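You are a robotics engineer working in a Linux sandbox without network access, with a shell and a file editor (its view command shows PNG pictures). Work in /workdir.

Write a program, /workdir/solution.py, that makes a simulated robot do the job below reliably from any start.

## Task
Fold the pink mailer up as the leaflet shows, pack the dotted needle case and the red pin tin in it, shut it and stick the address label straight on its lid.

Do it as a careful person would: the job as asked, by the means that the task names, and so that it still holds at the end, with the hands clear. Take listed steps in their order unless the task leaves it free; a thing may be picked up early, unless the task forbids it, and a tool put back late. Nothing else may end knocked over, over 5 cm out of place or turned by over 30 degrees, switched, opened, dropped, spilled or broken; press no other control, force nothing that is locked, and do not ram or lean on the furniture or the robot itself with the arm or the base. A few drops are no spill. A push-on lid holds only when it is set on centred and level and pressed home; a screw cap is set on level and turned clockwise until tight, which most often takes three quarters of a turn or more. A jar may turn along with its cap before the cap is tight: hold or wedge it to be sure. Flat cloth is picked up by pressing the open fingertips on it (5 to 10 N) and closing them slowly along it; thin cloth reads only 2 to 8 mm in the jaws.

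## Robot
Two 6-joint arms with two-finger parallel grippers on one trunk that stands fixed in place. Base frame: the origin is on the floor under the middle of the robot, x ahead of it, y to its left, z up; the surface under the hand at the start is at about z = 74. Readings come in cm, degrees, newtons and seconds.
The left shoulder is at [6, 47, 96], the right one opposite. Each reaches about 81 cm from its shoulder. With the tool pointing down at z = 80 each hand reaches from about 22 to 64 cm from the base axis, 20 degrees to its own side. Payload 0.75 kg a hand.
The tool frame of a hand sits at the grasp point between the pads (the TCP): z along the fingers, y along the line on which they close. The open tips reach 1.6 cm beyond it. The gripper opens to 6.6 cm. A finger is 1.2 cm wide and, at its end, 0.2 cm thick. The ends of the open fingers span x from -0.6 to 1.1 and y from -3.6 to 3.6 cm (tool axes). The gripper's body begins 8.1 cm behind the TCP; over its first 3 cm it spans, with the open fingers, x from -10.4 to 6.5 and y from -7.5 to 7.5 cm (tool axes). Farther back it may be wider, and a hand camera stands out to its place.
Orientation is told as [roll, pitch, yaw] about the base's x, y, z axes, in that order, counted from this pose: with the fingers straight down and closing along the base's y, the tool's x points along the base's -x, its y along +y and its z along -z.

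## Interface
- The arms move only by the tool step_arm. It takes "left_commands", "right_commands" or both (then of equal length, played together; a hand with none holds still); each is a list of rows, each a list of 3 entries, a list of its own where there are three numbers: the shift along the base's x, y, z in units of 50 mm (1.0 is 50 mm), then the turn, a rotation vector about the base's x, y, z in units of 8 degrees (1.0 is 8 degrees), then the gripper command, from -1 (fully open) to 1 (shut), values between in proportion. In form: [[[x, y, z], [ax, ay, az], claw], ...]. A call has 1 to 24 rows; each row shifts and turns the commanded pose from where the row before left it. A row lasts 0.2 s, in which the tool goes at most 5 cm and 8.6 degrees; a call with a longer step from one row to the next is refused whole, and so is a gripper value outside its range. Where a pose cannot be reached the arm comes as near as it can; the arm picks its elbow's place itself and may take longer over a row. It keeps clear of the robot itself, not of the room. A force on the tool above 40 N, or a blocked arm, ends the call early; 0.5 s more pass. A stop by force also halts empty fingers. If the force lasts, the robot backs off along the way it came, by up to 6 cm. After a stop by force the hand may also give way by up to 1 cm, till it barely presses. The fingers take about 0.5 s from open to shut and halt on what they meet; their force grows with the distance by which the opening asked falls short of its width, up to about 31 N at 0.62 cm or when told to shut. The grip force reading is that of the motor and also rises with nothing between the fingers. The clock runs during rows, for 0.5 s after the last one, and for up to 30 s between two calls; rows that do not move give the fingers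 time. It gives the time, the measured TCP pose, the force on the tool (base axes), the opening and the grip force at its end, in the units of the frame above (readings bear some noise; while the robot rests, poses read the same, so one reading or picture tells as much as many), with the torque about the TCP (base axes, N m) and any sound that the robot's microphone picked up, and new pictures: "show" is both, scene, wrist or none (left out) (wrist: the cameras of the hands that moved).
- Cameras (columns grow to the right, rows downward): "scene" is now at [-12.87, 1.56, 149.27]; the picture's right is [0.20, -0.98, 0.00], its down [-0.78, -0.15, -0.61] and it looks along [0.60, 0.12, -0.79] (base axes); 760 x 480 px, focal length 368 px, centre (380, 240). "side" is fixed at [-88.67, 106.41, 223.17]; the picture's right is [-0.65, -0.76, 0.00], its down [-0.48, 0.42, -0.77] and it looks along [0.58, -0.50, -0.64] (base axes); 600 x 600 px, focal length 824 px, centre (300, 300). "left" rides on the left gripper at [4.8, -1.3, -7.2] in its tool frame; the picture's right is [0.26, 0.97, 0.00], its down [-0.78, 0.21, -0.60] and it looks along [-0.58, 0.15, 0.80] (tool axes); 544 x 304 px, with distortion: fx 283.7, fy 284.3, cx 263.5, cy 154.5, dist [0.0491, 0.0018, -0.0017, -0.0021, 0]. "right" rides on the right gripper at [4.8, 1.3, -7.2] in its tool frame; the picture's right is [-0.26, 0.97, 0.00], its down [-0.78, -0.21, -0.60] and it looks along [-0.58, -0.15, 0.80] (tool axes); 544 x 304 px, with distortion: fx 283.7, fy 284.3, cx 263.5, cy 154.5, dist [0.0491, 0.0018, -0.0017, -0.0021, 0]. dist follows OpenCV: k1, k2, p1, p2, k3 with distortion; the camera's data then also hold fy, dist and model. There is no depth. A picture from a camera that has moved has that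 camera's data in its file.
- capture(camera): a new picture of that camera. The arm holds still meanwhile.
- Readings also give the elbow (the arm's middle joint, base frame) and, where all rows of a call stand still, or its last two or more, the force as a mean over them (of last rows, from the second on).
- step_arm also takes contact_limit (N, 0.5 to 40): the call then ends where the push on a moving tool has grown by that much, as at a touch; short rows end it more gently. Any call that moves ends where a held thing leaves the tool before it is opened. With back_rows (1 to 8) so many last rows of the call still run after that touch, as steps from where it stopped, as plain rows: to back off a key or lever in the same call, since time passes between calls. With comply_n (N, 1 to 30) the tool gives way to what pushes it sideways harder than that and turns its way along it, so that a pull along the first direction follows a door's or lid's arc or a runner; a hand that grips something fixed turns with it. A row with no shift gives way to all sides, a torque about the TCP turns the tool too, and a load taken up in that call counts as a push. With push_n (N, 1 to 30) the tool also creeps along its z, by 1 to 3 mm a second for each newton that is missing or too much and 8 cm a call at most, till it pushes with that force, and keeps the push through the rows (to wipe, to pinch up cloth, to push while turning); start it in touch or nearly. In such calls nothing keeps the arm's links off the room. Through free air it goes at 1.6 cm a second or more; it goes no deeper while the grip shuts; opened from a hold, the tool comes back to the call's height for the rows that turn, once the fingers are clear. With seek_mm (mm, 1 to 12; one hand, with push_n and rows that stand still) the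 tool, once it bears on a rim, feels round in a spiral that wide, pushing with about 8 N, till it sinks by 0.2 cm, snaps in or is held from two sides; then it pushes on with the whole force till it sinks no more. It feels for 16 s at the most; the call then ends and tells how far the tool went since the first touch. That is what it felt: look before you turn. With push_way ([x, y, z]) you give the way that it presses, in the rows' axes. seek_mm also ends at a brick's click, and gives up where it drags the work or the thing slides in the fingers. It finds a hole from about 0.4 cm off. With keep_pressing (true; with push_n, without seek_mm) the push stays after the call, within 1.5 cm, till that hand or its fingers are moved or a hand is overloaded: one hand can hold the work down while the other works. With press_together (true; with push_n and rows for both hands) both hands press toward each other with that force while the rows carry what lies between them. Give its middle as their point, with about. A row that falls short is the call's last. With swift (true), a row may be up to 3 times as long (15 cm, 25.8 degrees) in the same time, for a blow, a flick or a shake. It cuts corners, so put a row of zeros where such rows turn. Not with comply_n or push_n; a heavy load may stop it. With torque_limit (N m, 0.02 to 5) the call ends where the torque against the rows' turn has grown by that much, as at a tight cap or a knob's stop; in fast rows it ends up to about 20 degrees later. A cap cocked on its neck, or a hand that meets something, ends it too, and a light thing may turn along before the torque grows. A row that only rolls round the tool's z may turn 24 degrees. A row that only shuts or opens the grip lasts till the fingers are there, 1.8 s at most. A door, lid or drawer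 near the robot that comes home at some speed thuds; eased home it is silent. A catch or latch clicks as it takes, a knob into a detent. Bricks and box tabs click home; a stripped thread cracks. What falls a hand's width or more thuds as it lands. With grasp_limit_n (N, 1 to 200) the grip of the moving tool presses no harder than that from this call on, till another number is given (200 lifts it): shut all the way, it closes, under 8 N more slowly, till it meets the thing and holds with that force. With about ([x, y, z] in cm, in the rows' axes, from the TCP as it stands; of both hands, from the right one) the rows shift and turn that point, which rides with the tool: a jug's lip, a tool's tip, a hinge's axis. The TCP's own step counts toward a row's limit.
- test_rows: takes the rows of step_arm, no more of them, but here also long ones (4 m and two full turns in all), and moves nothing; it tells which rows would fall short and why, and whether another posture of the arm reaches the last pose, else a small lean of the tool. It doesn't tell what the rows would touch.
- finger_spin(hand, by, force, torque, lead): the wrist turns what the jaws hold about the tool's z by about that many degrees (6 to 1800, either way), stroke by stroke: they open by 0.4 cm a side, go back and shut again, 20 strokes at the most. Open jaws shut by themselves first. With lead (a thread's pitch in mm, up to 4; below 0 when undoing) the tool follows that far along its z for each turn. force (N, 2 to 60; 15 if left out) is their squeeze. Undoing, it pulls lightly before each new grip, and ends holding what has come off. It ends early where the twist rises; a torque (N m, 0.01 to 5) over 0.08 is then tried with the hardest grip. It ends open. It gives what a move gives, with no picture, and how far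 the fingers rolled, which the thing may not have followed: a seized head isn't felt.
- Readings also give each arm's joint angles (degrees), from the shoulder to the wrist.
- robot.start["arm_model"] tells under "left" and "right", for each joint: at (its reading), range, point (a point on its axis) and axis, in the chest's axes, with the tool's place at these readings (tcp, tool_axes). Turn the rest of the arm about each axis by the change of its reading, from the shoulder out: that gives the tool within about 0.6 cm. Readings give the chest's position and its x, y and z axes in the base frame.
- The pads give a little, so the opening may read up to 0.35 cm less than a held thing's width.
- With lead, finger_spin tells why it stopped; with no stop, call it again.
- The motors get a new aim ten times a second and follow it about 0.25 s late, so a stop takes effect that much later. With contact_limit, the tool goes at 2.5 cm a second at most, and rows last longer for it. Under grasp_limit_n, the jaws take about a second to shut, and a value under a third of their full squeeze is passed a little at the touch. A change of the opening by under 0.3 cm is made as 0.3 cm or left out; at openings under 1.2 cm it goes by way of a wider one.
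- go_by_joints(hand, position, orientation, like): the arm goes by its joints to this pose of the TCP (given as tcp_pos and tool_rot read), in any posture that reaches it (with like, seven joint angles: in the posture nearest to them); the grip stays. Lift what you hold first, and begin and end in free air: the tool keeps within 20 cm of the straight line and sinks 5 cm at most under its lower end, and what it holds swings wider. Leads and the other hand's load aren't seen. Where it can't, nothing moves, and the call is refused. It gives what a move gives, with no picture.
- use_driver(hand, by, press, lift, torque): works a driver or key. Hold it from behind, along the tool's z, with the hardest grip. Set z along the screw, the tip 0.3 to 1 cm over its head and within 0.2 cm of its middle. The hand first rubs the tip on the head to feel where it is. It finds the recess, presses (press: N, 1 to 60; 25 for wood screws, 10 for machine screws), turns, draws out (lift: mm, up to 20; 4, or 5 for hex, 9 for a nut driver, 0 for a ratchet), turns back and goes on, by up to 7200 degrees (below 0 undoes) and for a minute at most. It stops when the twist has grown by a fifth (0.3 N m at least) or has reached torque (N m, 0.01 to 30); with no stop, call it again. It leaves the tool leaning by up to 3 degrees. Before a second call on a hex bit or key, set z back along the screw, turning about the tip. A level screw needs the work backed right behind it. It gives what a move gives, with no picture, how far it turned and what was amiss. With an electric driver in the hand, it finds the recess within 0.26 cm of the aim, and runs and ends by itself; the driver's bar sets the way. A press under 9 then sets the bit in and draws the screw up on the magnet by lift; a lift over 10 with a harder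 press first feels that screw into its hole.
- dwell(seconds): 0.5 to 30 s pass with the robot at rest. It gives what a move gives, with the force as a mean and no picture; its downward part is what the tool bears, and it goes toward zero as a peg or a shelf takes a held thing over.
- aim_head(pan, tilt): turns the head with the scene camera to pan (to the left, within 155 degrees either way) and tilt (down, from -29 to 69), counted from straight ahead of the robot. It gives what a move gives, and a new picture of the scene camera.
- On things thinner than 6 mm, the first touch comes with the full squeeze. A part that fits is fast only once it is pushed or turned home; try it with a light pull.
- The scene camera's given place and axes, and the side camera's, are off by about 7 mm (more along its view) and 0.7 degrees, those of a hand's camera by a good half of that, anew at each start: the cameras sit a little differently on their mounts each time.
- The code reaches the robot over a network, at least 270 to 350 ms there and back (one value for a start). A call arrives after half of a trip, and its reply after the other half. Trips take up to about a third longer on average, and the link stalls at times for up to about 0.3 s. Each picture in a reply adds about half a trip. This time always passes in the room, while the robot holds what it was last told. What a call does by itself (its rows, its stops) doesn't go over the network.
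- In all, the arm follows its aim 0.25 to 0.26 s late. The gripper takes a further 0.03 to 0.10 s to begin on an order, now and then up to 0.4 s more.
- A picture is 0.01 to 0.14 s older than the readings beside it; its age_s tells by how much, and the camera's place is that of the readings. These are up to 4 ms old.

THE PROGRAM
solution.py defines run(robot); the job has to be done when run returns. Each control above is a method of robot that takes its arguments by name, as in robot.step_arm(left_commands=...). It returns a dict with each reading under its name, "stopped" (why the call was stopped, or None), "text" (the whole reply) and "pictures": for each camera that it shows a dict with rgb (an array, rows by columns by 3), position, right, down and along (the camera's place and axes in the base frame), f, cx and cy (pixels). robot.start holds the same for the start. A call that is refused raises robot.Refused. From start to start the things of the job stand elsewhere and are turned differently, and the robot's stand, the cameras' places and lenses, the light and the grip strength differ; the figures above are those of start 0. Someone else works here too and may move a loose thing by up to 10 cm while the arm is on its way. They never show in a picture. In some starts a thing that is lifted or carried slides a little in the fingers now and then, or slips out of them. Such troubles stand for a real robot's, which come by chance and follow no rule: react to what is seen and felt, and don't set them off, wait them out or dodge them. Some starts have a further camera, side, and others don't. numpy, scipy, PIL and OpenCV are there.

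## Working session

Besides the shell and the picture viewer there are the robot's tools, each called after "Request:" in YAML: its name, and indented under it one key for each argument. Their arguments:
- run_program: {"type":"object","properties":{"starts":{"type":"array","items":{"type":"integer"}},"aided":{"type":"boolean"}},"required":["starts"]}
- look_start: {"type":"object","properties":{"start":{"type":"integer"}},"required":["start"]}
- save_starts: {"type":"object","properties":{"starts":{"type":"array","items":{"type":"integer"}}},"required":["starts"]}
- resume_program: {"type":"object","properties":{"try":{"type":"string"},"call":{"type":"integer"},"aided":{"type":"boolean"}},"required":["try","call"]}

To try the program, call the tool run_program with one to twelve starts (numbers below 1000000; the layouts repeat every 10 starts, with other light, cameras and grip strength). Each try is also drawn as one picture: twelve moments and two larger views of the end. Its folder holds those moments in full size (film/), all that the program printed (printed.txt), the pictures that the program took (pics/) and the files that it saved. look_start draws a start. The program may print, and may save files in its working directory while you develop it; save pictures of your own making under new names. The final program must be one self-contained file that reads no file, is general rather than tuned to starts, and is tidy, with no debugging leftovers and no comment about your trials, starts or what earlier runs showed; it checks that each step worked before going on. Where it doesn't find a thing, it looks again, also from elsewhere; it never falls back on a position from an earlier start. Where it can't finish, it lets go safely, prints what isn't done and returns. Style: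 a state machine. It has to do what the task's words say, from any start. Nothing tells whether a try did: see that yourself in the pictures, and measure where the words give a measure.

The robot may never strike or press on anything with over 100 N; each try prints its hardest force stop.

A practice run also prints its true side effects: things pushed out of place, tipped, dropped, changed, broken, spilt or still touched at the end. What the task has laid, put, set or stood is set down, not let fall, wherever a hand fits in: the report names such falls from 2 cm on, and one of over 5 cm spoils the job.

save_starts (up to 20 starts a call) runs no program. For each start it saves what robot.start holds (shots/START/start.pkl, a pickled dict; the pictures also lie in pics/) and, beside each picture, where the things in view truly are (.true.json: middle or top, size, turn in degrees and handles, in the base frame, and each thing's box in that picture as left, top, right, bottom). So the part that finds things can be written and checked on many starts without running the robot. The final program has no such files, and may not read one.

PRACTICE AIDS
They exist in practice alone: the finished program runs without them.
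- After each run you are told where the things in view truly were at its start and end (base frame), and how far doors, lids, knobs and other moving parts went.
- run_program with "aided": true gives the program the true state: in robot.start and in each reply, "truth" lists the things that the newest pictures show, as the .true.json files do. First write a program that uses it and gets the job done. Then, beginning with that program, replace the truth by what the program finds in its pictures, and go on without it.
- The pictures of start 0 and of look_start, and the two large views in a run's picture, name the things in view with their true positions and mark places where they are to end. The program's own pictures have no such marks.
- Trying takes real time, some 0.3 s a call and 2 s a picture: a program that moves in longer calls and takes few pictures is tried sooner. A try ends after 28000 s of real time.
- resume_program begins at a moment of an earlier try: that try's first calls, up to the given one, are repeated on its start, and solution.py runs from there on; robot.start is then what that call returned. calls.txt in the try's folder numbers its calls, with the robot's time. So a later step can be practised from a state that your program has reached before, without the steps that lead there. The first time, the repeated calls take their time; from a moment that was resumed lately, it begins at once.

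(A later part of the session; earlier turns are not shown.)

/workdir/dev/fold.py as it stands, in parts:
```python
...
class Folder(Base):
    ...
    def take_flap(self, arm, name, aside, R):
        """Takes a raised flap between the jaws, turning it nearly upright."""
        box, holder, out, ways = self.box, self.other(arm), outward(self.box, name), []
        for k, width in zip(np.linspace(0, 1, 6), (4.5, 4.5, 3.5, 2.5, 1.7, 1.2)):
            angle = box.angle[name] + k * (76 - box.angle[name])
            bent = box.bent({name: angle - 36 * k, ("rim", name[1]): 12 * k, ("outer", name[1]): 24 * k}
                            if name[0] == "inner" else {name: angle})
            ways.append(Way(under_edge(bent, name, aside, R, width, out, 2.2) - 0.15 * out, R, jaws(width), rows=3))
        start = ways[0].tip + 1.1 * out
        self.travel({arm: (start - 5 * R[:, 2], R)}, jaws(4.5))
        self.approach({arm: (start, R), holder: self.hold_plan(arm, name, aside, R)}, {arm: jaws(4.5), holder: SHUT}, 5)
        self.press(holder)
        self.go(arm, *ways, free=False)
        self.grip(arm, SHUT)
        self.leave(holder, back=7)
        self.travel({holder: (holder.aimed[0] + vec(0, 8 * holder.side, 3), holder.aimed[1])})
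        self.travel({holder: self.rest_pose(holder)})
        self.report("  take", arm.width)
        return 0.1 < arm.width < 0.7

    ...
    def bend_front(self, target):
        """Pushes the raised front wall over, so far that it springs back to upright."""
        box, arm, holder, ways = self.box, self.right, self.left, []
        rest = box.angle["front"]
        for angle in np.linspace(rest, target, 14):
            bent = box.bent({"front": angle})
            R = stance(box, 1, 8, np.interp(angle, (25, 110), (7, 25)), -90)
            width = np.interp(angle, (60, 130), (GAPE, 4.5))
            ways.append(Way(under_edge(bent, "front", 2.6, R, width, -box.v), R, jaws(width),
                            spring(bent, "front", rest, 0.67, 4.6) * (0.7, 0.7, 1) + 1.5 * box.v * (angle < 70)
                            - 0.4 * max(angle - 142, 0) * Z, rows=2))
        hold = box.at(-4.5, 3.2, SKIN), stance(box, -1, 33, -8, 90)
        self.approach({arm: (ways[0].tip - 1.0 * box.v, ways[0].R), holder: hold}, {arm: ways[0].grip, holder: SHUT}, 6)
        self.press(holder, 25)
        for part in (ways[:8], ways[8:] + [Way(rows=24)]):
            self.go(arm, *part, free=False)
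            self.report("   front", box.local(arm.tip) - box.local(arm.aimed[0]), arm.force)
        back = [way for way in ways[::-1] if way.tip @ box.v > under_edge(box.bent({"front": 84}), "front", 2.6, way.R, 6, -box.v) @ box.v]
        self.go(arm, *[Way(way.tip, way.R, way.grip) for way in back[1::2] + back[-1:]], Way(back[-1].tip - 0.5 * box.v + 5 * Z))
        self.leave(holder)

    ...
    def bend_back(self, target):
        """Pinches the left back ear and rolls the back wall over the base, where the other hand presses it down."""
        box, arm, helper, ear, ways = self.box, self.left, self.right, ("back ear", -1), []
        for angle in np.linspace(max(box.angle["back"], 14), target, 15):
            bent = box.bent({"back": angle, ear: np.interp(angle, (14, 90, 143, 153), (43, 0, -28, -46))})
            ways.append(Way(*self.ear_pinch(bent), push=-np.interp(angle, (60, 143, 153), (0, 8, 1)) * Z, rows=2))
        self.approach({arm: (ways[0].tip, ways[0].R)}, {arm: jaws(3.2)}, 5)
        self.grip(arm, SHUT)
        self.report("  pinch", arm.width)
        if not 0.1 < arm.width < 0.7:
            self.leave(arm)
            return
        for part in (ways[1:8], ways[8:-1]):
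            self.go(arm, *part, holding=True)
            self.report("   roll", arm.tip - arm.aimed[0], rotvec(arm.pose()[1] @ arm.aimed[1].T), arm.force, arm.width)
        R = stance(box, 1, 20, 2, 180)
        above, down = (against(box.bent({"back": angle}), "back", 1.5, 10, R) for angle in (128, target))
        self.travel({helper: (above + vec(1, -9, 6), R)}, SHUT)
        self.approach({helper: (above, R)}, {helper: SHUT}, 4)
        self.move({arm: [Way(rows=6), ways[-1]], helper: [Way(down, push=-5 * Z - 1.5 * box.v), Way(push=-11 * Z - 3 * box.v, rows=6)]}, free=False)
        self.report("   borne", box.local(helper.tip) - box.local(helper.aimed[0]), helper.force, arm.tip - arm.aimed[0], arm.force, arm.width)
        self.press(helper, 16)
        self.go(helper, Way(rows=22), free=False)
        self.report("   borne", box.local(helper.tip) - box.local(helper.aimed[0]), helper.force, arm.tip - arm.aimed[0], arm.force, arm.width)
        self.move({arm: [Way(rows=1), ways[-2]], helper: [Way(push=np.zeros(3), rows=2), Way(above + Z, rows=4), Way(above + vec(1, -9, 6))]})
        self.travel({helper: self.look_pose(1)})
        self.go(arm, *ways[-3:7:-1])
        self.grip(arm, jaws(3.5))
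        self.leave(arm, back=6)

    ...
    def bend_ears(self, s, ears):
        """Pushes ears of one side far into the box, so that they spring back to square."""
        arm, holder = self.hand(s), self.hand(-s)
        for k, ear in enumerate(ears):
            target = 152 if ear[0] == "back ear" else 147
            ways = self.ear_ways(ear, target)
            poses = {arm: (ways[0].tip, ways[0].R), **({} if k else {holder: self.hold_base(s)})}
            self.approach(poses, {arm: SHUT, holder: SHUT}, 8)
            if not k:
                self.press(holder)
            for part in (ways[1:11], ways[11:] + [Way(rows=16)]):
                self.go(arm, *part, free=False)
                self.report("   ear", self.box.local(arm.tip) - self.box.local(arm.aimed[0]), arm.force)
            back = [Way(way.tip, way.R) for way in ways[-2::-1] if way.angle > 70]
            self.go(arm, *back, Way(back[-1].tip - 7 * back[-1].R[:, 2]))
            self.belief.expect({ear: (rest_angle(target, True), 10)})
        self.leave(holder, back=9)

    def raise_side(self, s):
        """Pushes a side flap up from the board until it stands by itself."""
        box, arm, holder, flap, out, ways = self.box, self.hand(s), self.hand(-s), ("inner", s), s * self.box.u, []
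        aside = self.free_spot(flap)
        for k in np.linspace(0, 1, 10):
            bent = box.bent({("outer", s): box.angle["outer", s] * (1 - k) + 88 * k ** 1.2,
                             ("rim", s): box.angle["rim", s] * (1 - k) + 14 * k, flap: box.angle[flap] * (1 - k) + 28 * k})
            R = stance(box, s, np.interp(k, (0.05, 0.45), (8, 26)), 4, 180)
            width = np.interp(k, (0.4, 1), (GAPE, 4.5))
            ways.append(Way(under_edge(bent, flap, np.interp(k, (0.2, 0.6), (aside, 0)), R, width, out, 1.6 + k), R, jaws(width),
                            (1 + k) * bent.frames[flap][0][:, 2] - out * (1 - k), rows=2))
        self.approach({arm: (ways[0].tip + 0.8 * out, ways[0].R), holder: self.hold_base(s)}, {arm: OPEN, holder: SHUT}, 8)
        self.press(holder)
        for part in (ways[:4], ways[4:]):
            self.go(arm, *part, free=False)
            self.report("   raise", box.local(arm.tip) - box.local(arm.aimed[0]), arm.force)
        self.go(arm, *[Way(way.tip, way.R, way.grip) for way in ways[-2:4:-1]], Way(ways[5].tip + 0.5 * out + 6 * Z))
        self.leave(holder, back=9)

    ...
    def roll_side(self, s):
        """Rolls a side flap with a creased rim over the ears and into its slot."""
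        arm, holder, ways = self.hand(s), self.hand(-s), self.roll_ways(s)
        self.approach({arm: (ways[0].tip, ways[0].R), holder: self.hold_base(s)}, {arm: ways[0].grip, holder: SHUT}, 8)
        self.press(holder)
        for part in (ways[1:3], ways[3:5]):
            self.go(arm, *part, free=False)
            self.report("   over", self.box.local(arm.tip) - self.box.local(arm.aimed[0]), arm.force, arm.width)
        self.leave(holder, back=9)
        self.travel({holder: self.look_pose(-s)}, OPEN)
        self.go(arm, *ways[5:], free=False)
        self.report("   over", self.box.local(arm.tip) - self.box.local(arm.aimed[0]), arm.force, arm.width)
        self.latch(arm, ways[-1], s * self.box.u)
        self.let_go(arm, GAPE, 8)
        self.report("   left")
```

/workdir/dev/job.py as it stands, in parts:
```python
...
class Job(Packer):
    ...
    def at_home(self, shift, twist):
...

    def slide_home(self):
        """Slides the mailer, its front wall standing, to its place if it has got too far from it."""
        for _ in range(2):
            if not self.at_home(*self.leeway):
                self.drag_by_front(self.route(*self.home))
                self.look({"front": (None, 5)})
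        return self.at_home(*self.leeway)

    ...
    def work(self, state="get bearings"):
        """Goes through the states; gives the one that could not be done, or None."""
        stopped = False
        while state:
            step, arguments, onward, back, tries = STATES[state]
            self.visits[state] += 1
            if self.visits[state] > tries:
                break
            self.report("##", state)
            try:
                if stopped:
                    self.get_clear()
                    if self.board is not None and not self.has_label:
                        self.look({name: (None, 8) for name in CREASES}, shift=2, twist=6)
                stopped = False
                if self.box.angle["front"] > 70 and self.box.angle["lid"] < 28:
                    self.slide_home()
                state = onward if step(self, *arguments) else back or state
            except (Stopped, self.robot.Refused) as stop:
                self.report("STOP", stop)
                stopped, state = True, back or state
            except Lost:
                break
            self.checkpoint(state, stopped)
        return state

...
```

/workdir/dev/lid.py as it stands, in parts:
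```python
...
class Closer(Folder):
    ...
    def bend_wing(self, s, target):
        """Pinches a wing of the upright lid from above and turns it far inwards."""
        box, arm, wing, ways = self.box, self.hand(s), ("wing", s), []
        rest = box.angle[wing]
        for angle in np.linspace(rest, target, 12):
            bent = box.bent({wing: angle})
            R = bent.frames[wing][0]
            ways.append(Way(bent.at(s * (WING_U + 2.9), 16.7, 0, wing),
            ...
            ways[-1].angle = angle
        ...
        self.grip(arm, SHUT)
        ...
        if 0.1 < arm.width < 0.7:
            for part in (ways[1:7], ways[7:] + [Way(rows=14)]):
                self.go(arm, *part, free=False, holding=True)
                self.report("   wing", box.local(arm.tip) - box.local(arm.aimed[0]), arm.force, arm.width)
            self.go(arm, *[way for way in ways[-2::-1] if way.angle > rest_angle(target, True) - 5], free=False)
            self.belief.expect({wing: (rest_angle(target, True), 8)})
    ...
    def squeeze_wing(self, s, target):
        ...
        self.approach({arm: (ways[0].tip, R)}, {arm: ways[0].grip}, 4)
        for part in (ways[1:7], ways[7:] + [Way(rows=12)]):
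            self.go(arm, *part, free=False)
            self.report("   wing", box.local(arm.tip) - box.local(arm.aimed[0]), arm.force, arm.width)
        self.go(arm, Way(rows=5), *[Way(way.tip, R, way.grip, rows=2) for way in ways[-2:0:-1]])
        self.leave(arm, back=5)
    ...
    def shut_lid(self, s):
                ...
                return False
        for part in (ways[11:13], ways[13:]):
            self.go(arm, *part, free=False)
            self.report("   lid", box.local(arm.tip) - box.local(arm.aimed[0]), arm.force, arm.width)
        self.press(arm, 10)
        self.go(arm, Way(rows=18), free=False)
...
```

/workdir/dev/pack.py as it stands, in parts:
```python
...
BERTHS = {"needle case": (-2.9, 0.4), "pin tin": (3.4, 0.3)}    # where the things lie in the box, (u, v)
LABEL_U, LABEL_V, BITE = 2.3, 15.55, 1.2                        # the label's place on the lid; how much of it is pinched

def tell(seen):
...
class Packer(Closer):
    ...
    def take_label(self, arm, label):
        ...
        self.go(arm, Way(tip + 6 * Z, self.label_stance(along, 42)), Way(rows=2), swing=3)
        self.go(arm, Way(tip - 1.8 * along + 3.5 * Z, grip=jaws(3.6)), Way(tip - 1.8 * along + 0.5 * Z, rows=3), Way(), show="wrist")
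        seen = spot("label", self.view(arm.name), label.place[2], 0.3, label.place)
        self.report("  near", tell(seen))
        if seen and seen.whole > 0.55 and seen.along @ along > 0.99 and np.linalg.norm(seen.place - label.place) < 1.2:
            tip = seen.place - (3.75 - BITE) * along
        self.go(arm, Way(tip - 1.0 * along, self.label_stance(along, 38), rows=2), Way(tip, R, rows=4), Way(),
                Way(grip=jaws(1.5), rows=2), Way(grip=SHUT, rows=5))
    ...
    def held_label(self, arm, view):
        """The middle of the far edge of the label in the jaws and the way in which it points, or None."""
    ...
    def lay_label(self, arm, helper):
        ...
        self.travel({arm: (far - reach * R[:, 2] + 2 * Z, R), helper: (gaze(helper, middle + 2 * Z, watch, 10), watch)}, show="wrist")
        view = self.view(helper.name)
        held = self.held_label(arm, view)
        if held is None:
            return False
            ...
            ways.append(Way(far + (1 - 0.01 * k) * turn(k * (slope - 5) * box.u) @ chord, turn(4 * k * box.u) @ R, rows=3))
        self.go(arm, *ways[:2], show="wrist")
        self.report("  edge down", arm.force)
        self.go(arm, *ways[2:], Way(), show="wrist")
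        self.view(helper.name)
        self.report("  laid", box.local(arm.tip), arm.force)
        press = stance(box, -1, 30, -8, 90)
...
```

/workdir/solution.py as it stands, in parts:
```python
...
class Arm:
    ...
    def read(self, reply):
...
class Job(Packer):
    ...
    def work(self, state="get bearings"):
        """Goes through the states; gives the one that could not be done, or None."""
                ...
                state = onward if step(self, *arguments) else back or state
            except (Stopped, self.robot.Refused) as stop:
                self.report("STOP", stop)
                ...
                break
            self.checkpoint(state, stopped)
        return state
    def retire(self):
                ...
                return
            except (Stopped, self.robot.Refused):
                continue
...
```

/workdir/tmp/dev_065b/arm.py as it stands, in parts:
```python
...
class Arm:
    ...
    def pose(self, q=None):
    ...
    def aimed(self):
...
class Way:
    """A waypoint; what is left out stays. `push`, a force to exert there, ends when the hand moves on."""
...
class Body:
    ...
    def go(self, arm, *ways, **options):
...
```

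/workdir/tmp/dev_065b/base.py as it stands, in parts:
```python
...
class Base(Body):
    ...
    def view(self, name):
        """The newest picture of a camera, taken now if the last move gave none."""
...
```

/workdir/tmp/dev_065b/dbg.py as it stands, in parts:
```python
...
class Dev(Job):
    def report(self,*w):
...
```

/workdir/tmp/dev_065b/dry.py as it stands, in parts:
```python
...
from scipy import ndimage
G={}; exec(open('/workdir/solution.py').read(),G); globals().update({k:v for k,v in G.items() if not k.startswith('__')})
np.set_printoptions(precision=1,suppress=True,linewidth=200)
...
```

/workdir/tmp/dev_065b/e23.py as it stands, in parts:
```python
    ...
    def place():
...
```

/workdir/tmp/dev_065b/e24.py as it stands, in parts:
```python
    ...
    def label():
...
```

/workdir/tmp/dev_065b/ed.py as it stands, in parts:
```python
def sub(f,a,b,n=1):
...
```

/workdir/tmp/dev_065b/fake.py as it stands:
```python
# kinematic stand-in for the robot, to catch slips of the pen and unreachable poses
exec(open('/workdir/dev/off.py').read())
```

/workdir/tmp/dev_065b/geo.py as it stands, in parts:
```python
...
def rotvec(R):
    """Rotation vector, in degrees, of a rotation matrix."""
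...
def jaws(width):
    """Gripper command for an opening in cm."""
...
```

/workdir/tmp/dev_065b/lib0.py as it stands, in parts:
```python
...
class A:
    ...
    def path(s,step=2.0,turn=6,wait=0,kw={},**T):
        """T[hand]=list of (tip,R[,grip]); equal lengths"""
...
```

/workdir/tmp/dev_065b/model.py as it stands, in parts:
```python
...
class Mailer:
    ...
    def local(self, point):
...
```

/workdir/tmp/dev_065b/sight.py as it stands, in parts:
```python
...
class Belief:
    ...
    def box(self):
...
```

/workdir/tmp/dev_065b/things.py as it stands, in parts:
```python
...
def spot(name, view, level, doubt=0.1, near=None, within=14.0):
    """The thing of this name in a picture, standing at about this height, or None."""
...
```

```bash
cd /workdir; python3 - <<'E'
import sys; sys.path.insert(0,'dev')
from ed import *
sub('fold.py','''        for part in (ways[:8], ways[8:] + [Way(rows=24)]):
            self.go(arm, *part, free=False)
            self.report("   front", box.local(arm.tip) - box.local(arm.aimed[0]), arm.force)
''','''        self.go(arm, *ways, Way(rows=20), free=False)
        self.report("   front", box.local(arm.tip) - box.local(arm.aimed[0]), arm.force)
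''')
sub('fold.py','''        for part in (ways[1:8], ways[8:-1]):
            self.go(arm, *part, holding=True)
            self.report("   roll", arm.tip - arm.aimed[0], rotvec(arm.pose()[1] @ arm.aimed[1].T), arm.force, arm.width)
''','''        self.go(arm, *ways[1:-1], holding=True)
        self.report("   roll", arm.tip - arm.aimed[0], rotvec(arm.pose()[1] @ arm.aimed[1].T), arm.force, arm.width)
''')
sub('fold.py','''            for part in (ways[1:11], ways[11:] + [Way(rows=16)]):
                self.go(arm, *part, free=False)
                self.report("   ear", self.box.local(arm.tip) - self.box.local(arm.aimed[0]), arm.force)
''','''            self.go(arm, *ways[1:], Way(rows=16), free=False)
            self.report("   ear", self.box.local(arm.tip) - self.box.local(arm.aimed[0]), arm.force)
''')
sub('fold.py','''        for part in (ways[:4], ways[4:]):
            self.go(arm, *part, free=False)
            self.report("   raise", box.local(arm.tip) - box.local(arm.aimed[0]), arm.force)
''','''        self.go(arm, *ways, free=False)
        self.report("   raise", box.local(arm.tip) - box.local(arm.aimed[0]), arm.force)
''')
sub('fold.py','''        for part in (ways[1:3], ways[3:5]):
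            self.go(arm, *part, free=False)
            self.report("   over", self.box.local(arm.tip) - self.box.local(arm.aimed[0]), arm.force, arm.width)
''','''        self.go(arm, *ways[1:3], Way(rows=4), *ways[3:5], free=False)
        self.report("   over", self.box.local(arm.tip) - self.box.local(arm.aimed[0]), arm.force, arm.width)
''')
sub('lid.py','''            for part in (ways[1:7], ways[7:] + [Way(rows=14)]):
                self.go(arm, *part, free=False, holding=True)
                self.report("   wing", box.local(arm.tip) - box.local(arm.aimed[0]), arm.force, arm.width)
''','''            self.go(arm, *ways[1:], Way(rows=10), free=False, holding=True)
            self.report("   wing", box.local(arm.tip) - box.local(arm.aimed[0]), arm.force, arm.width)
''')
sub('lid.py','''            for part in (ways[1:7], ways[7:] + [Way(rows=14)]):
                self.go(arm, *part, free=False, holding=True)
                self.report("   tuck", box.local(arm.tip) - box.local(arm.aimed[0]), arm.force, arm.width)
''','''            self.go(arm, *ways[1:], Way(rows=10), free=False, holding=True)
            self.report("   tuck", box.local(arm.tip) - box.local(arm.aimed[0]), arm.force, arm.width)
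''')
sub('lid.py','''        for part in (ways[1:7], ways[7:] + [Way(rows=12)]):
            self.go(arm, *part, free=False)
            self.report("   wing", box.local(arm.tip) - box.local(arm.aimed[0]), arm.force, arm.width)
''','''        self.go(arm, *ways[1:], Way(rows=9), free=False)
        self.report("   wing", box.local(arm.tip) - box.local(arm.aimed[0]), arm.force, arm.width)
''')
sub('lid.py','''        for part in (ways[11:13], ways[13:]):
            self.go(arm, *part, free=False)
            self.report("   lid", box.local(arm.tip) - box.local(arm.aimed[0]), arm.force, arm.width)
''','''        self.go(arm, *ways[11:13], Way(rows=4), *ways[13:], free=False)
        self.report("   lid", box.local(arm.tip) - box.local(arm.aimed[0]), arm.force, arm.width)
''')
sub('pack.py','''        self.go(arm, *ways[:2], show="wrist")
        self.report("  edge down", arm.force)
        self.go(arm, *ways[2:], Way(), show="wrist")
        self.view(helper.name)
''','''        self.go(arm, *ways[:2], Way(rows=4), *ways[2:], Way())
''')
sub('pack.py','''        view = self.view(helper.name)
        held = self.held_label(arm, view)
''','''        held = self.held_label(arm, self.view(helper.name))
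''')
sub('pack.py','''        self.go(arm, Way(tip - 1.8 * along + 3.5 * Z, grip=jaws(3.6)), Way(tip - 1.8 * along + 0.5 * Z, rows=3), Way(), show="wrist")
        seen = spot("label", self.view(arm.name), label.place[2], 0.3, label.place)
        self.report("  near", tell(seen))
        if seen and seen.whole > 0.55 and seen.along @ along > 0.99 and np.linalg.norm(seen.place - label.place) < 1.2:
            tip = seen.place - (3.75 - BITE) * along
''','''        self.go(arm, Way(tip - 1.8 * along + 3.5 * Z, grip=jaws(3.6)), Way(tip - 1.8 * along + 0.5 * Z, rows=3), Way())
''')
sub('pack.py','2.3, 15.55, 1.2 ','2.3, 15.55, 1.6 ')
sub('job.py','''    def slide_home(self):
        """Slides the mailer, its front wall standing, to its place if it has got too far from it."""
        for _ in range(2):
            if not self.at_home(*self.leeway):
''','''    def slide_home(self, share=1.0):
        """Slides the mailer, its front wall standing, to its place if it has used up this share of its leeway."""
        for _ in range(2):
            if not self.at_home(*np.multiply(share, self.leeway)):
''')
sub('job.py','''                stopped = False
                if self.box.angle["front"] > 70 and self.box.angle["lid"] < 28:
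                    self.slide_home()
''','''                if self.box.angle["front"] > 70 and self.box.angle["lid"] < 28:
                    self.slide_home(0.65 if stopped else 1)
                stopped = False
''')
E
cat dev/build.py dev/mk.sh dev/da.sh; cat dev/geo.py; python3 -c "import pyflakes" ; python3 -V
```

```text
import sys,glob,pickle,os,json
tab=json.load(open('dev/starts.json')) if os.path.exists('dev/starts.json') else {}
for f in glob.glob('shots/*/start.pkl'):
    s=f.split('/')[1]
    if s not in tab:
        d=pickle.load(open(f,'rb')); tab[s]=[d['pictures']['scene']['f'],d['head pan, tilt'][0]]
json.dump(tab,open('dev/starts.json','w'))
import zlib,base64
src=''.join(open('dev/'+f).read()+'\n' for f in sys.argv[1:] if f.endswith('.py'))
src+='CK='+repr(base64.b64encode(zlib.compress(pickle.dumps([pickle.load(open(f,'rb')) for f in sys.argv[1:] if f.endswith('.pkl')]))))+'\n'
src+='STARTS='+repr({int(k):v for k,v in tab.items()})+'''
def which(robot):
    try: k=(robot.start['pictures']['scene']['f'],robot.start['head pan, tilt'][0])
    except Exception: return -1
    return min(STARTS,key=lambda s:abs(STARTS[s][0]-k[0])+abs(STARTS[s][1]-k[1]))
'''
open('solution.py','w').write(src); compile(src,'s','exec')
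#!/bin/bash
cd /workdir; python3 dev/build.py geo.py arm.py room.py model.py sight.py base.py fold.py lid.py things.py pack.py job.py dbg.py "$@"
#!/bin/bash
# da.sh starts... : parallel dry runs, only layout-dependent warnings
cd /workdir; for s in "$@"; do (OMP_NUM_THREADS=1 OPENBLAS_NUM_THREADS=1 python3 dev/dry.py $s > tmp/dry_$s.txt 2>&1) & done; wait
python3 - "$@" <<'P'
import sys,re
for s in sys.argv[1:]:
    st='';out={}
    print('==',s)
    for l in open(f'/workdir/tmp/dry_{s}.txt'):
        l=l.rstrip()
        if l.startswith('##'): st=' '.join(l.split()[1:-4]).replace('the ','').replace('fold ',''); continue
        if re.match(r'place|END|STOP|.*rror|  File',l): print('  ',l[:150]); continue
        m=re.match(r'\s+\[(\w+):(\d+)\] (.*)',l)
        if m:
            for w in m.group(3).split('; '):
                k=re.match(r'(hands|[lr] (?:case|tin|feeder|plate|reach|limit|q5|table)) (-?[\d.]+) ?(.*)',w)
                if k and float(k[2])<0.45 and float(k[2])<out.get((st,m[1],k[1]),(9,))[0]: out[st,m[1],k[1]]=(float(k[2]),m[2],re.sub(r'\s+',' ',k[3])[:45])
    for k,v in out.items(): print('    ',*k,*v)
P
import copy
import re

import cv2
import numpy as np
from scipy import ndimage
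from scipy.optimize import least_squares

HANDS = ("left", "right")
X, Y, Z = np.eye(3)
DOWN = np.diag([-1.0, 1.0, -1.0])       # tool axes at roll = pitch = yaw = 0
TIP = np.array([0.3, 0.0, 1.6])         # middle of the fingertips in the tool frame, cm
GAPE = 6.6                              # widest opening of the jaws, cm
OPEN, SHUT = -1.0, 1.0


# ---------------------------------------------------------------- geometry

def vec(*parts):
    return np.array(parts, float)


def unit(v):
    return np.asarray(v, float) / np.linalg.norm(v)


def turn(rotvec):
    """Rotation matrix of a rotation vector in degrees."""
    return cv2.Rodrigues(np.radians(np.asarray(rotvec, float)))[0]


def rotvec(R):
    """Rotation vector, in degrees, of a rotation matrix."""
    w = vec(R[2, 1] - R[1, 2], R[0, 2] - R[2, 0], R[1, 0] - R[0, 1]) / 2
    s, c = np.linalg.norm(w), (np.trace(R) - 1) / 2
    if s < 1e-6:
        return np.degrees(w if c > 0 else cv2.Rodrigues(R)[0].ravel())
    return np.degrees(w / s * np.arctan2(s, c))


def from_rpy(rpy):
    return turn(Z * rpy[2]) @ turn(Y * rpy[1]) @ turn(X * rpy[0]) @ DOWN


def to_rpy(R):
    M = R @ DOWN.T
    return np.degrees([np.arctan2(M[2, 1], M[2, 2]), -np.arcsin(M[2, 0]), np.arctan2(M[1, 0], M[0, 0])])


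def aim(z, x):
    """Tool axes with the fingers along z and the hand camera on the side of x."""
    z = unit(z)
    x = unit(x - z * (x @ z))
    return np.column_stack([x, np.cross(z, x), z])


def orthonormal(M):
    U, _, Vt = np.linalg.svd(np.asarray(M, float))
    return U @ Vt


def wrap(angle):
    return (angle + 180) % 360 - 180


def sin(angle):
    return np.sin(np.radians(angle))


def cos(angle):
    return np.cos(np.radians(angle))


def jaws(width):
    """Gripper command for an opening in cm."""
    return float(np.clip(1 - 2 * width / GAPE, -1, 1))

Python 3.13.15Traceback (most recent call last):
  File "<string>", line 1, in <module>
    import pyflakes
ModuleNotFoundError: No module named 'pyflakes'
```

```bash
cd /workdir; cat dev/sight.py dev/things.py
```

```text
# ------------------------------------------------------------------- sight

# What the open fingers cover in the left hand's picture; the right is its mirror image.
FINGER_MASK = ([(-20, 50), (186, 52), (186, 112), (82, 310), (-20, 310)],
               [(334, 142), (352, 96), (550, 190), (550, 310), (366, 310)])

# Parts of the state that the pictures correct.
JOINT = {"left": np.arange(0, 6), "right": np.arange(12, 18)}
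MOUNT = {"left": np.arange(6, 12), "right": np.arange(18, 24), "scene": np.arange(24, 30)}
SHAKE = {"left": np.arange(30, 36), "right": np.arange(36, 42), "scene": np.arange(42, 48)}
POSE, ANGLES = np.arange(48, 52), 52 + np.arange(len(CREASES))
CREASE = dict(zip(CREASES, ANGLES))
FITS = 0.72                             # share of the mailer's edges that a picture must confirm


def pinkness(rgb):
    """High on pink card; about zero on grey, white, wood and strong red."""
    r, g, b = cv2.GaussianBlur(np.float32(rgb), (0, 0), 0.9).transpose(2, 0, 1)
    return np.clip(r - g - 1.5 * np.clip(g - b - 0.06 * r, 0, None) - 4 * np.clip(0.52 * r - g, 0, None), 0, None)


def lookup(image, pixels):
    flat = np.float32(pixels).reshape(-1, 2)
    return ndimage.map_coordinates(image, flat.T[::-1], order=1, mode="nearest").reshape(pixels.shape[:-1])


class View:
    """A picture, with the camera's pose as read and as corrected."""

    def __init__(self, name, picture, arm=None):
        self.name, self.arm, self.rgb = name, arm, np.asarray(picture["rgb"])
        self.focal = vec(picture["f"], picture.get("fy", picture["f"]))
        self.middle = vec(picture["cx"], picture["cy"])
        self.dist = np.array(picture.get("dist", np.zeros(5)), float)
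        self.size = vec(*self.rgb.shape[1::-1])
        self.place = vec(*picture["position"])
        self.R = orthonormal([picture["right"], picture["down"], picture["along"]]).T
        self.q = None if arm is None else arm.q.copy()
        tip, R = (np.zeros(3), np.eye(3)) if arm is None else arm.forward(self.q)[:2]
        self.mount = (self.place - tip) @ R, R.T @ self.R
        self.clear = np.zeros(self.rgb.shape[:2], np.float32)
        self.clear[3:-3, 3:-3] = 1
        for outline in FINGER_MASK if arm else ():
            mirrored = [(x if arm.side > 0 else 530 - x, y) for x, y in outline]
            cv2.fillPoly(self.clear, [np.int32([(-50 if x < 0 else 600 if x > 530 else x, y) for x, y in mirrored])], 0)
        pink = pinkness(self.rgb)
        strong = pink[pink > 24]
        self.pink = np.clip(pink / (np.median(strong) if strong.size > 500 else 50), 0, 1.3)
        self.cell = 4 if arm else 2
        self.card = cv2.resize((2 * np.clip(2 * self.pink - 0.4, 0, 1) - 1) * self.clear,
                               tuple(np.int32(self.size // self.cell)), interpolation=cv2.INTER_AREA)

    def correct(self, state):
        """Puts the camera where the state says that it truly was."""
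        if self.arm is None:
            self.tip, self.tool = np.zeros(3), np.eye(3)
        else:
            self.tip, self.tool, self.jacobian = self.arm.forward(self.q + state[JOINT[self.name]])
        error = state[MOUNT[self.name]] + state[SHAKE[self.name]]
        self.place = self.tip + self.tool @ (self.mount[0] + error[:3])
        self.R = self.tool @ turn(error[3:]) @ self.mount[1]

    def within(self, origin, axes):
        """The same picture with places counted in another frame."""
        twin = copy.copy(self)
        twin.place, twin.R = (self.place - origin) @ axes, axes.T @ self.R
        return twin

    def project(self, points):
        seen = (points - self.place) @ self.R
        x, y = np.moveaxis(seen[..., :2] / np.maximum(seen[..., 2:], 1e-2), -1, 0)
        k1, k2, p1, p2, _ = self.dist
        r2 = np.minimum(x * x + y * y, 4)
        k = 1 + r2 * (k1 + r2 * k2)
        return np.stack([x * k + 2 * p1 * x * y + p2 * (r2 + 2 * x * x),
                         y * k + 2 * p2 * x * y + p1 * (r2 + 2 * y * y)], -1) * self.focal + self.middle

    def rays(self, pixels):
        plain = (np.asarray(pixels, float) - self.middle) / self.focal
        plain = cv2.undistortPoints(plain.reshape(-1, 1, 2), np.eye(3), self.dist).reshape(plain.shape)
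        rays = np.concatenate([plain, np.ones_like(plain[..., :1])], -1) @ self.R.T
        return rays / np.linalg.norm(rays, axis=-1, keepdims=True)

    def on_plane(self, pixels, height):
        rays = self.rays(pixels)
        return self.place + rays * (height - self.place[2]) / np.minimum(rays[..., 2:], -1e-3)

    def outline(self, box, panels=None):
        """The mailer's edges that should show: samples, places, pixels and normals in the picture."""
        points, out, face = box.edges()
        index = np.arange(len(points)) if panels is None else np.flatnonzero(np.isin(EDGE_PANEL, panels))
        points, out, face = points[index], out[index], face[index]
        sight = points - self.place
        sight /= np.linalg.norm(sight, axis=1, keepdims=True)
        facing = (face * sight).sum(1)
        points = points - SKIN * np.sign(facing)[:, None] * face + 0.1 * ~EDGE_CUT[index, None] * out
        pixels = self.project(points)
        along = self.project(points + 0.05 * np.cross(face, out)) - pixels
        normals = along[:, ::-1] * (1, -1) / (np.linalg.norm(along, axis=1, keepdims=True) + 1e-9)
        normals *= np.sign(((self.project(points + 0.05 * out) - pixels) * normals).sum(1))[:, None]
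        good = (lookup(self.clear, pixels) > 0.9) & (np.abs(facing) > 0.2) & ((points - self.place) @ self.R[:, 2] > 4)
        if not good.any():
            return index[good], points[good], pixels[good], normals[good]
        index, points, pixels, normals, out, sight = (a[good] for a in (index, points, pixels, normals, out, sight))
        _, panel = box.cast(self.place, self.rays(pixels + np.multiply.outer([-2.5, 3], normals)))
        band = EDGE_CUT[index] & ((out * sight).sum(1) < -0.3) & (self.arm is not None)
        good = (panel[0] == EDGE_PANEL[index]) & ((panel[1] < 0) | band)
        return index[good], points[good], pixels[good], normals[good]

    def steps(self, pixels, normals, shifts):
        """By how much the pink falls off across each edge, at these shifts along its normal."""
        at = pixels[:, None] + normals[:, None] * np.asarray(shifts, float)[:, None]
        before, after = (lookup(self.pink, at + normals[:, None] * d) for d in (-1.25, 1.25))
        return (before - after) * (before > 0.3) * (lookup(self.clear, at) > 0.9)

    def agreement(self, box, panels=None):
        """Of the edges that should show: how many do, and how many there are."""
        _, _, pixels, normals = self.outline(box, panels)
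        return int((self.steps(pixels, normals, (-2, -1, 0, 1, 2)).max(1) > 0.15).sum()), len(pixels)

    def silhouette(self, box, names=NAMES):
        image = np.zeros_like(self.card)
        for name in names:
            R, t = box.frames[name]
            points = RIMS[name] @ R.T + t
            points = points[(points - self.place) @ self.R[:, 2] > 1]
            if len(points) > 2:
                pixels = np.clip((self.project(points) + 0.5) / self.cell - 0.5, -2000, 2000)
                cv2.fillPoly(image, [np.int32(pixels * 8)], 1, shift=3)
        return image

    def match(self, box, reach):
        """The shift in pixels, up to reach, at which the mailer covers the pink best, and its score."""
        shape, pad = self.silhouette(box), int(reach / self.cell)
        ring = cv2.dilate(shape, np.ones((9, 9))) - shape
        score = cv2.matchTemplate(np.pad(self.card, pad), shape - ring, cv2.TM_CCORR) / max((shape + ring).sum(), 1)
        row, column = np.unravel_index(score.argmax(), score.shape)
        return vec(column - pad, row - pad) * self.cell, float(score.max())


class Belief:
    """Kalman filter over the arms' and cameras' errors and the mailer's pose and creases."""

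    def __init__(self):
        self.state = np.zeros(ANGLES[-1] + 1)
        self.state[POSE] = 36, 0, 75, -90
        sigma = np.full(len(self.state), 0.3)
        for hand in HANDS:
            sigma[JOINT[hand]], sigma[MOUNT[hand]] = (1, 1, 1, 2.5, 2.5, 2.5), (0.4, 0.3, 0.4, 0.4, 0.4, 0.4)
        sigma[MOUNT["scene"]], sigma[POSE] = (0.7, 0.7, 0.9, 0.6, 0.6, 0.6), (3, 3, 0.5, 5)
        self.cover = np.diag(sigma ** 2)

    def copy(self):
        return copy.deepcopy(self)

    @staticmethod
    def shape(state):
        return Mailer(state[POSE[:3]], state[POSE[3]], state[ANGLES])

    @property
    def box(self):
        return self.shape(self.state)

    def assume(self, index, value, sigma):
        self.state[index] = value
        self.cover[index, :] = self.cover[:, index] = 0
        self.cover[index, index] = np.square(sigma)

    def expect(self, angles):
        """Takes creases to stand at {name: (angle, doubt)}; an angle of None stays as it is."""
        for name, (angle, doubt) in angles.items():
            self.assume(CREASE[name], self.state[CREASE[name]] if angle is None else angle, doubt)

    def loosen(self, shift, twist):
        """The mailer may have moved by about this much, and its creases a little."""
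        self.cover[POSE, POSE] += np.square([shift, shift, 0, twist])
        self.cover[ANGLES, ANGLES] = np.maximum(self.cover[ANGLES, ANGLES], 4)

    def sigma(self, name):
        return float(np.sqrt(self.cover[CREASE[name], CREASE[name]]))

    def slopes(self, view, box, index, points, normals):
        """How far each part of the state moves each edge in the picture."""
        pixels = view.project(points)
        slope = np.stack([((view.project(points + 0.01 * e) - pixels) * normals).sum(1) for e in np.eye(3)], 1) / 0.01
        H = np.zeros((len(points), len(self.state)))

        def torque(about):
            return np.radians(np.cross(points - about, slope))

        H[:, MOUNT[view.name]] = H[:, SHAKE[view.name]] = -np.hstack([slope @ view.tool, torque(view.place) @ view.tool])
        if view.arm is not None:
            H[:, JOINT[view.name]] = -np.hstack([slope, torque(view.tip)]) @ view.jacobian
        H[:, POSE] = np.column_stack([slope, torque(box.place) @ Z])
        for name, (point, axis) in box.hinges.items():
            carried = np.array([name in box.chains[other] for other in NAMES])[EDGE_PANEL[index]]
            H[:, CREASE[name]] = carried * (torque(point) @ axis)
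        return H

    def misses(self, view, box, reach):
        """How far each edge lies from the nearest step in the picture, and the slopes of those that have one."""
        index, points, pixels, normals = view.outline(box)
        shifts = np.arange(-reach, reach + 0.1, 0.5)
        steps = view.steps(pixels, normals, shifts)
        peak = (steps >= np.roll(steps, 1, 1)) & (steps > np.roll(steps, -1, 1)) & (steps > 0.13)
        peak[:, [0, -1]] = False
        found = peak.any(1)
        best = (peak * np.minimum(steps, 0.45) / (1 + (shifts / reach) ** 2)).argmax(1)[found]
        a, b, c = (steps[found][np.arange(len(best)), best + d] for d in (-1, 0, 1))
        return (shifts[best] + 0.25 * (a - c) / (a - 2 * b + c - 1e-9),
                self.slopes(view, box, index[found], points[found], normals[found]))

    def fit(self, views, state, reaches):
        """Pulls the state onto the edges in the pictures; gives it with its covariance."""
        total = prior = np.linalg.inv(self.cover)
        for reach in reaches:
            parts, box = [], self.shape(state)
            for view in views:
                view.correct(state)
                parts.append(self.misses(view, box, reach if view.arm else 0.5 * reach + 0.5))
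            miss, H = (np.concatenate(part) for part in zip(*parts))
            step = np.zeros(len(state))
            for width in (reach, reach / 2, reach / 3, reach / 4):
                weight = 1 / (1 + ((miss - H @ step) / max(width, 1)) ** 2) ** 2 / (1 + reach / 4) ** 2
                total = prior + H.T @ (weight[:, None] * H)
                step = np.linalg.solve(total, H.T @ (weight * miss) + prior @ (self.state - state))
            state = state + step
        for view in views:
            view.correct(state)
        return state, np.linalg.inv(total)

    def matched(self, views, twist, reach):
        """The likeliest state in which the mailer, turned by twist, covers the pink in the pictures."""
        state = self.state.copy()
        state[POSE[3]] += twist
        for reach in (reach, 16):
            box, H, shifts = self.shape(state), [], []
            for view in views:
                view.correct(state)
                index, points, _, _ = view.outline(box)
                if len(index) > 12:
                    H += [self.slopes(view, box, index, points, np.tile(e, (len(index), 1))).mean(0) for e in np.eye(2)]
                    shifts += list(view.match(box, reach)[0])
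            if H:
                H = np.array(H)
                state += self.cover @ H.T @ np.linalg.solve(H @ self.cover @ H.T + 16 * np.eye(len(H)), shifts)
        return state

    def sweep(self, views, box, name):
        """The angle of one crease at which its panels fit the pictures best."""
        moving = [other for other in NAMES if name in box.chains[other]]
        panels = [NAMES.index(other) for other in moving]
        spare = [view.card * (1 - view.silhouette(box, set(NAMES) - set(moving))) for view in views]

        def score(angle):
            bent, total = box.bent({name: angle}), 0.0
            for view, pink in zip(views, spare):
                _, _, pixels, normals = view.outline(bent, panels)
                total += (np.clip(view.steps(pixels, normals, (-2, 0, 2)).max(1) / 0.3, 0, 1) - 0.35).sum()
                total += 0.1 * (view.silhouette(bent, moving) * pink).sum()
            return total - min(((angle - self.state[CREASE[name]]) / max(self.sigma(name), 4)) ** 2, 9)

        rough = max(np.r_[np.arange(-42 if "ear" in name[0] else 0, 121, 6.0), box.angle[name]], key=score)
        return max(rough + np.arange(-4.0, 5, 2), key=score)

    @staticmethod
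    def agreement(views, box, panels=None):
        return np.sum([view.agreement(box, panels) for view in views], axis=0)

    def settle(self, views, state):
        """Fits the pictures from a rough state, seeking out creases that are in doubt; gives the share that agrees."""
        state = self.fit(views, state, (18, 12, 8, 5))[0]
        for name in CREASES:
            box = self.shape(state)
            agree, count = self.agreement(views, box, [NAMES.index(name)])
            if agree < 0.5 * count - 2 or (self.sigma(name) > 4 and agree < 0.7 * count + 2):
                state[CREASE[name]] = angle = self.sweep(views, box, name)
                if abs(angle - self.state[CREASE[name]]) > 2 * self.sigma(name):
                    self.assume(CREASE[name], angle, 5)
        self.state, self.cover = self.fit(views, state, (7, 5, 4, 3, 3))
        agree, count = self.agreement(views, self.box)
        return agree / max(count, 40)

    def observe(self, views, twists=(0,), reach=50):
        """Takes in pictures of the mailer, if they fit it; gives the share of its edges that agree."""
        for view in views:
            self.assume(SHAKE[view.name], 0, (0.06, 0.06, 0.06, 0.1, 0.1, 0.1) if view.arm else 0.02)
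        best, share = self, 0.0
        for twist in twists:
            trial = self.copy()
            found = trial.settle(views, trial.matched(views, twist, reach))
            if found > share:
                best, share = trial, found
            if share > 0.88:
                break
        if share > FITS:
            self.state, self.cover = best.state, best.cover
        return share

    def search(self, view, span):
        """Finds the mailer, in the shape that it is taken to have, anywhere in the head's picture."""
        view.correct(self.state)
        state = self.state.copy()
        for span, step in ((span, 10), (9, 3)):
            tries = []
            for yaw in state[POSE[3]] + np.arange(-span, span, step):
                box = Mailer(state[POSE[:3]], yaw, state[ANGLES])
                shift, score = view.match(box, 120)
                tries.append((score, yaw, *view.on_plane(view.project(box.place) + shift, box.place[2])[:2]))
            _, yaw, x, y = max(tries)
            state[POSE[[0, 1, 3]]] = x, y, wrap(yaw)
        self.assume(POSE[[0, 1, 3]], state[POSE[[0, 1, 3]]], (2, 2, 5))
        return self.observe([view], reach=12)

# ------------------------------------------------------------ loose things

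FEEDER = 7.5                            # height of the label above the board, cm
COMPASS = np.array([(cos(a), sin(a)) for a in range(0, 360, 10)])


def oblong(length, width, z):
    return [(x * length / 2, y * width / 2, z) for x in (-1, 1) for y in (-1, 1)]


# name: (corners about the middle of its underside, length, width)
THINGS = {"needle case": (np.array(oblong(7.9, 5.1, 0.1) + oblong(7.9, 5.1, 0.8) + oblong(7.3, 4.5, 1.45)), 8.0, 5.2),
          "pin tin": (np.array([(*2.5 * way, z) for way in COMPASS for z in (0, 1.6)]), 5.0, 5.0),
          "label": (np.array(oblong(7.5, 4.9, 0) + oblong(7.2, 5.7, 0) + oblong(6.4, 6.0, 0)), 7.5, 6.0)}


def masks(name, view):
    """Where a picture has the colour of this thing, by stricter and laxer measures."""
    r, g, b = cv2.GaussianBlur(np.float32(view.rgb), (0, 0), 0.7).transpose(2, 0, 1)
    if name == "label":
        grey = np.minimum(np.minimum(r, g), b)
        return [np.uint8((grey > level * np.percentile(grey, 98)) & (r < 1.12 * g + 8)) for level in (0.45, 0.6, 0.72, 0.84)]
    found = ([(b > k * r + 10) & (b > 1.08 * g + 5) for k in (1.2, 1.5)] if name == "needle case" else
             [(r > k * g + 8) & (r > 0.9 * k * b + 8) for k in (1.3, 2.0, 2.6)])
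    return [cv2.morphologyEx(np.uint8(mask), cv2.MORPH_CLOSE, np.ones((9, 9) if view.arm else (3, 3))) for mask in found]


def trimmed(outline, mask):
    """An outline without its thin offshoots."""
    size = int(0.085 * np.sqrt(cv2.contourArea(outline))) * 2 + 1
    core = cv2.morphologyEx(cv2.fillPoly(np.zeros_like(mask), [outline], 1), cv2.MORPH_OPEN,
                            cv2.getStructuringElement(cv2.MORPH_ELLIPSE, (size, size)))
    return np.concatenate(cv2.findContours(core, cv2.RETR_EXTERNAL, cv2.CHAIN_APPROX_NONE)[0] or [outline])


def patches(name, view, framed):
    """The outlines of the patches that may be this thing; `framed` ones have something dark round them."""
    grey, coloured = view.rgb.min(2), masks(name, view)
    for mask in coloured:
        outlines, tree = cv2.findContours(mask, cv2.RETR_CCOMP, cv2.CHAIN_APPROX_NONE)
        for k, outline in enumerate(outlines):
            if tree[0, k, 3] < 0 and cv2.contourArea(outline) > (500 if view.arm else 100):
                if name == "label":
                    outline = trimmed(outline, mask)
                inside = cv2.fillPoly(np.zeros_like(mask), [cv2.convexHull(outline)], 1)
                ring = cv2.dilate(inside, np.ones((9, 9))) > inside
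                if name == "label":
                    likely = not framed or np.median(grey[ring]) < 0.55 * np.median(grey[inside > 0])
                else:
                    likely = coloured[-1][inside > 0].mean() > 0.05
                if likely:
                    yield outline[:, 0].astype(float)


class Thing:
    """A loose thing as a picture shows it: the middle of its underside, and the way of its long side."""

    def __init__(self, name, view, outline, level, doubt):
        self.name, (corners, length, width) = name, THINGS[name]
        self.radius = length / 2
        reach = outline @ COMPASS.T
        free = ndimage.minimum_filter(view.clear, 7)[tuple(np.int32(outline[reach.argmax(0)]).T[::-1])] > 0
        middle, sides, yaw = cv2.minAreaRect(np.float32(view.on_plane(outline, level + corners[:, 2].mean())[:, :2]))
        self.whole, self.misfit, self.place, self.yaw = free.mean(), np.inf, vec(*middle, level), yaw
        if free.sum() < 8 or not 0.5 * width < max(sides) < 1.8 * length:
            return

        def misses(pose):
            pixels = view.project(corners @ turn(Z * pose[3]).T + pose[:3])
            return np.r_[((pixels @ COMPASS.T).max(0) - reach.max(0) - pose[4])[free], (pose[2] - level) / doubt, 2 * pose[4] - 1]

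        best = min((least_squares(misses, (*middle, level, yaw + twist, 0.5), loss="soft_l1", bounds=([-np.inf] * 4 + [-1], [np.inf] * 4 + [2]))
                    for twist in (0, 90)), key=lambda fit: fit.cost)
        self.place, self.yaw = best.x[:3], (best.x[3] + 90) % 180 - 90
        self.misfit = np.abs(best.fun).mean() * np.linalg.norm(self.place - view.place) / view.focal[0]

    @property
    def along(self):
        return vec(cos(self.yaw), sin(self.yaw), 0)


def spot(name, view, level, doubt=0.1, near=None, within=14.0):
    """The thing of this name in a picture, standing at about this height, or None."""
    def likely(place):
        return 15 < place[0] < 80 and abs(place[1]) < 60 if near is None else np.linalg.norm(place - near) < within

    found = [Thing(name, view, outline, level, doubt) for outline in patches(name, view, name == "label" and within > 5)]
    return min((thing for thing in found if thing.misfit < (0.2 if view.arm else 0.45) and likely(thing.place)),
               key=lambda thing: thing.misfit + 0.2 * (1 - thing.whole), default=None)
```

```bash
cd /workdir; grep -l EXC runs/06[45]_start*/out.txt; cat > dev/head.py <<'E'
"""Folds a card mailer, packs a needle case and a pin tin in it, shuts it and labels its lid.

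The mailer is modelled as rigid panels on creases. A Kalman filter fits this model to the pictures, and
with it the errors of arms and cameras. Each crease is bent so far that it springs back to where it
belongs. A state machine, at the end of this file, runs the steps and repeats those that did not work.
Lengths are in cm, angles in degrees and forces in newtons.
"""

E
cat > dev/final.py <<'E'
import ast,re,collections
src=open('/workdir/dev/head.py').read()+''.join(open('/workdir/dev/'+f+'.py').read().rstrip('\n')+'\n\n' for f in 'geo arm room model sight base fold lid things pack job'.split())
lines=src.split('\n'); drop=set()
for n in ast.walk(ast.parse(src)):
    if isinstance(n,ast.Expr) and isinstance(n.value,ast.Call) and getattr(n.value.func,'attr','') in('report','checkpoint'): drop|=set(range(n.lineno-1,n.end_lineno))
    if isinstance(n,ast.FunctionDef) and n.name in('report','tell'):
        drop|=set(range(n.lineno-1,n.end_lineno+(1 if n.col_offset else 2)))
src='\n'.join(l for i,l in enumerate(lines) if i not in drop).rstrip('\n')+'\n'
src=src.replace('except (Stopped, self.robot.Refused) as stop:','except (Stopped, self.robot.Refused):')
tree=ast.parse(src); open('/workdir/solution.py','w').write(src)
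words=collections.Counter(re.findall(r'\w+',src))
for n in ast.walk(tree):
    if isinstance(n,(ast.FunctionDef,ast.ClassDef)) and words[n.name]<2 and n.name!='run': print('unused',n.name)
    if isinstance(n,ast.FunctionDef):
        names=[m for m in ast.walk(n) if isinstance(m,ast.Name)]; used={m.id for m in names if isinstance(m.ctx,ast.Load)}
        for v in ({m.id for m in names if isinstance(m.ctx,ast.Store)}|{a.arg for a in n.args.args})-used-{'_','self'}: print('unused local',n.name,v)
for n in tree.body:
    if isinstance(n,ast.Assign):
        for m in ast.walk(n.targets[0]):
            if isinstance(m,ast.Name) and words[m.id]<2: print('unused const',m.id)
for a in set(re.findall(r'self\.(\w+)',src)):
    if len(re.findall(r'\.'+a+r'\b',src))<2 and words[a]<2: print('attr once',a)
print(len(src.split('\n')),'lines; longest',max(map(len,src.split('\n'))),'; over 130:',[i+1 for i,l in enumerate(src.split('\n')) if len(l)>130])
E
python3 dev/final.py; grep -n "to_rpy" dev/*.py | grep -v "^dev/e[0-9]" | cut -c1-80
```

```text
unused to_rpy
unused local shut_lid box
unused const WALL
unused const EAR
unused const TUCK
unused const WING
2155 lines; longest 148 ; over 130: [1098, 1164, 1233, 1259, 1262, 1330, 1347, 1370, 1483, 1487, 1490, 1605, 1713, 1728, 1734, 1774, 1781, 1791, 2154]
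dev/geo.py:45:def to_rpy(R):
```

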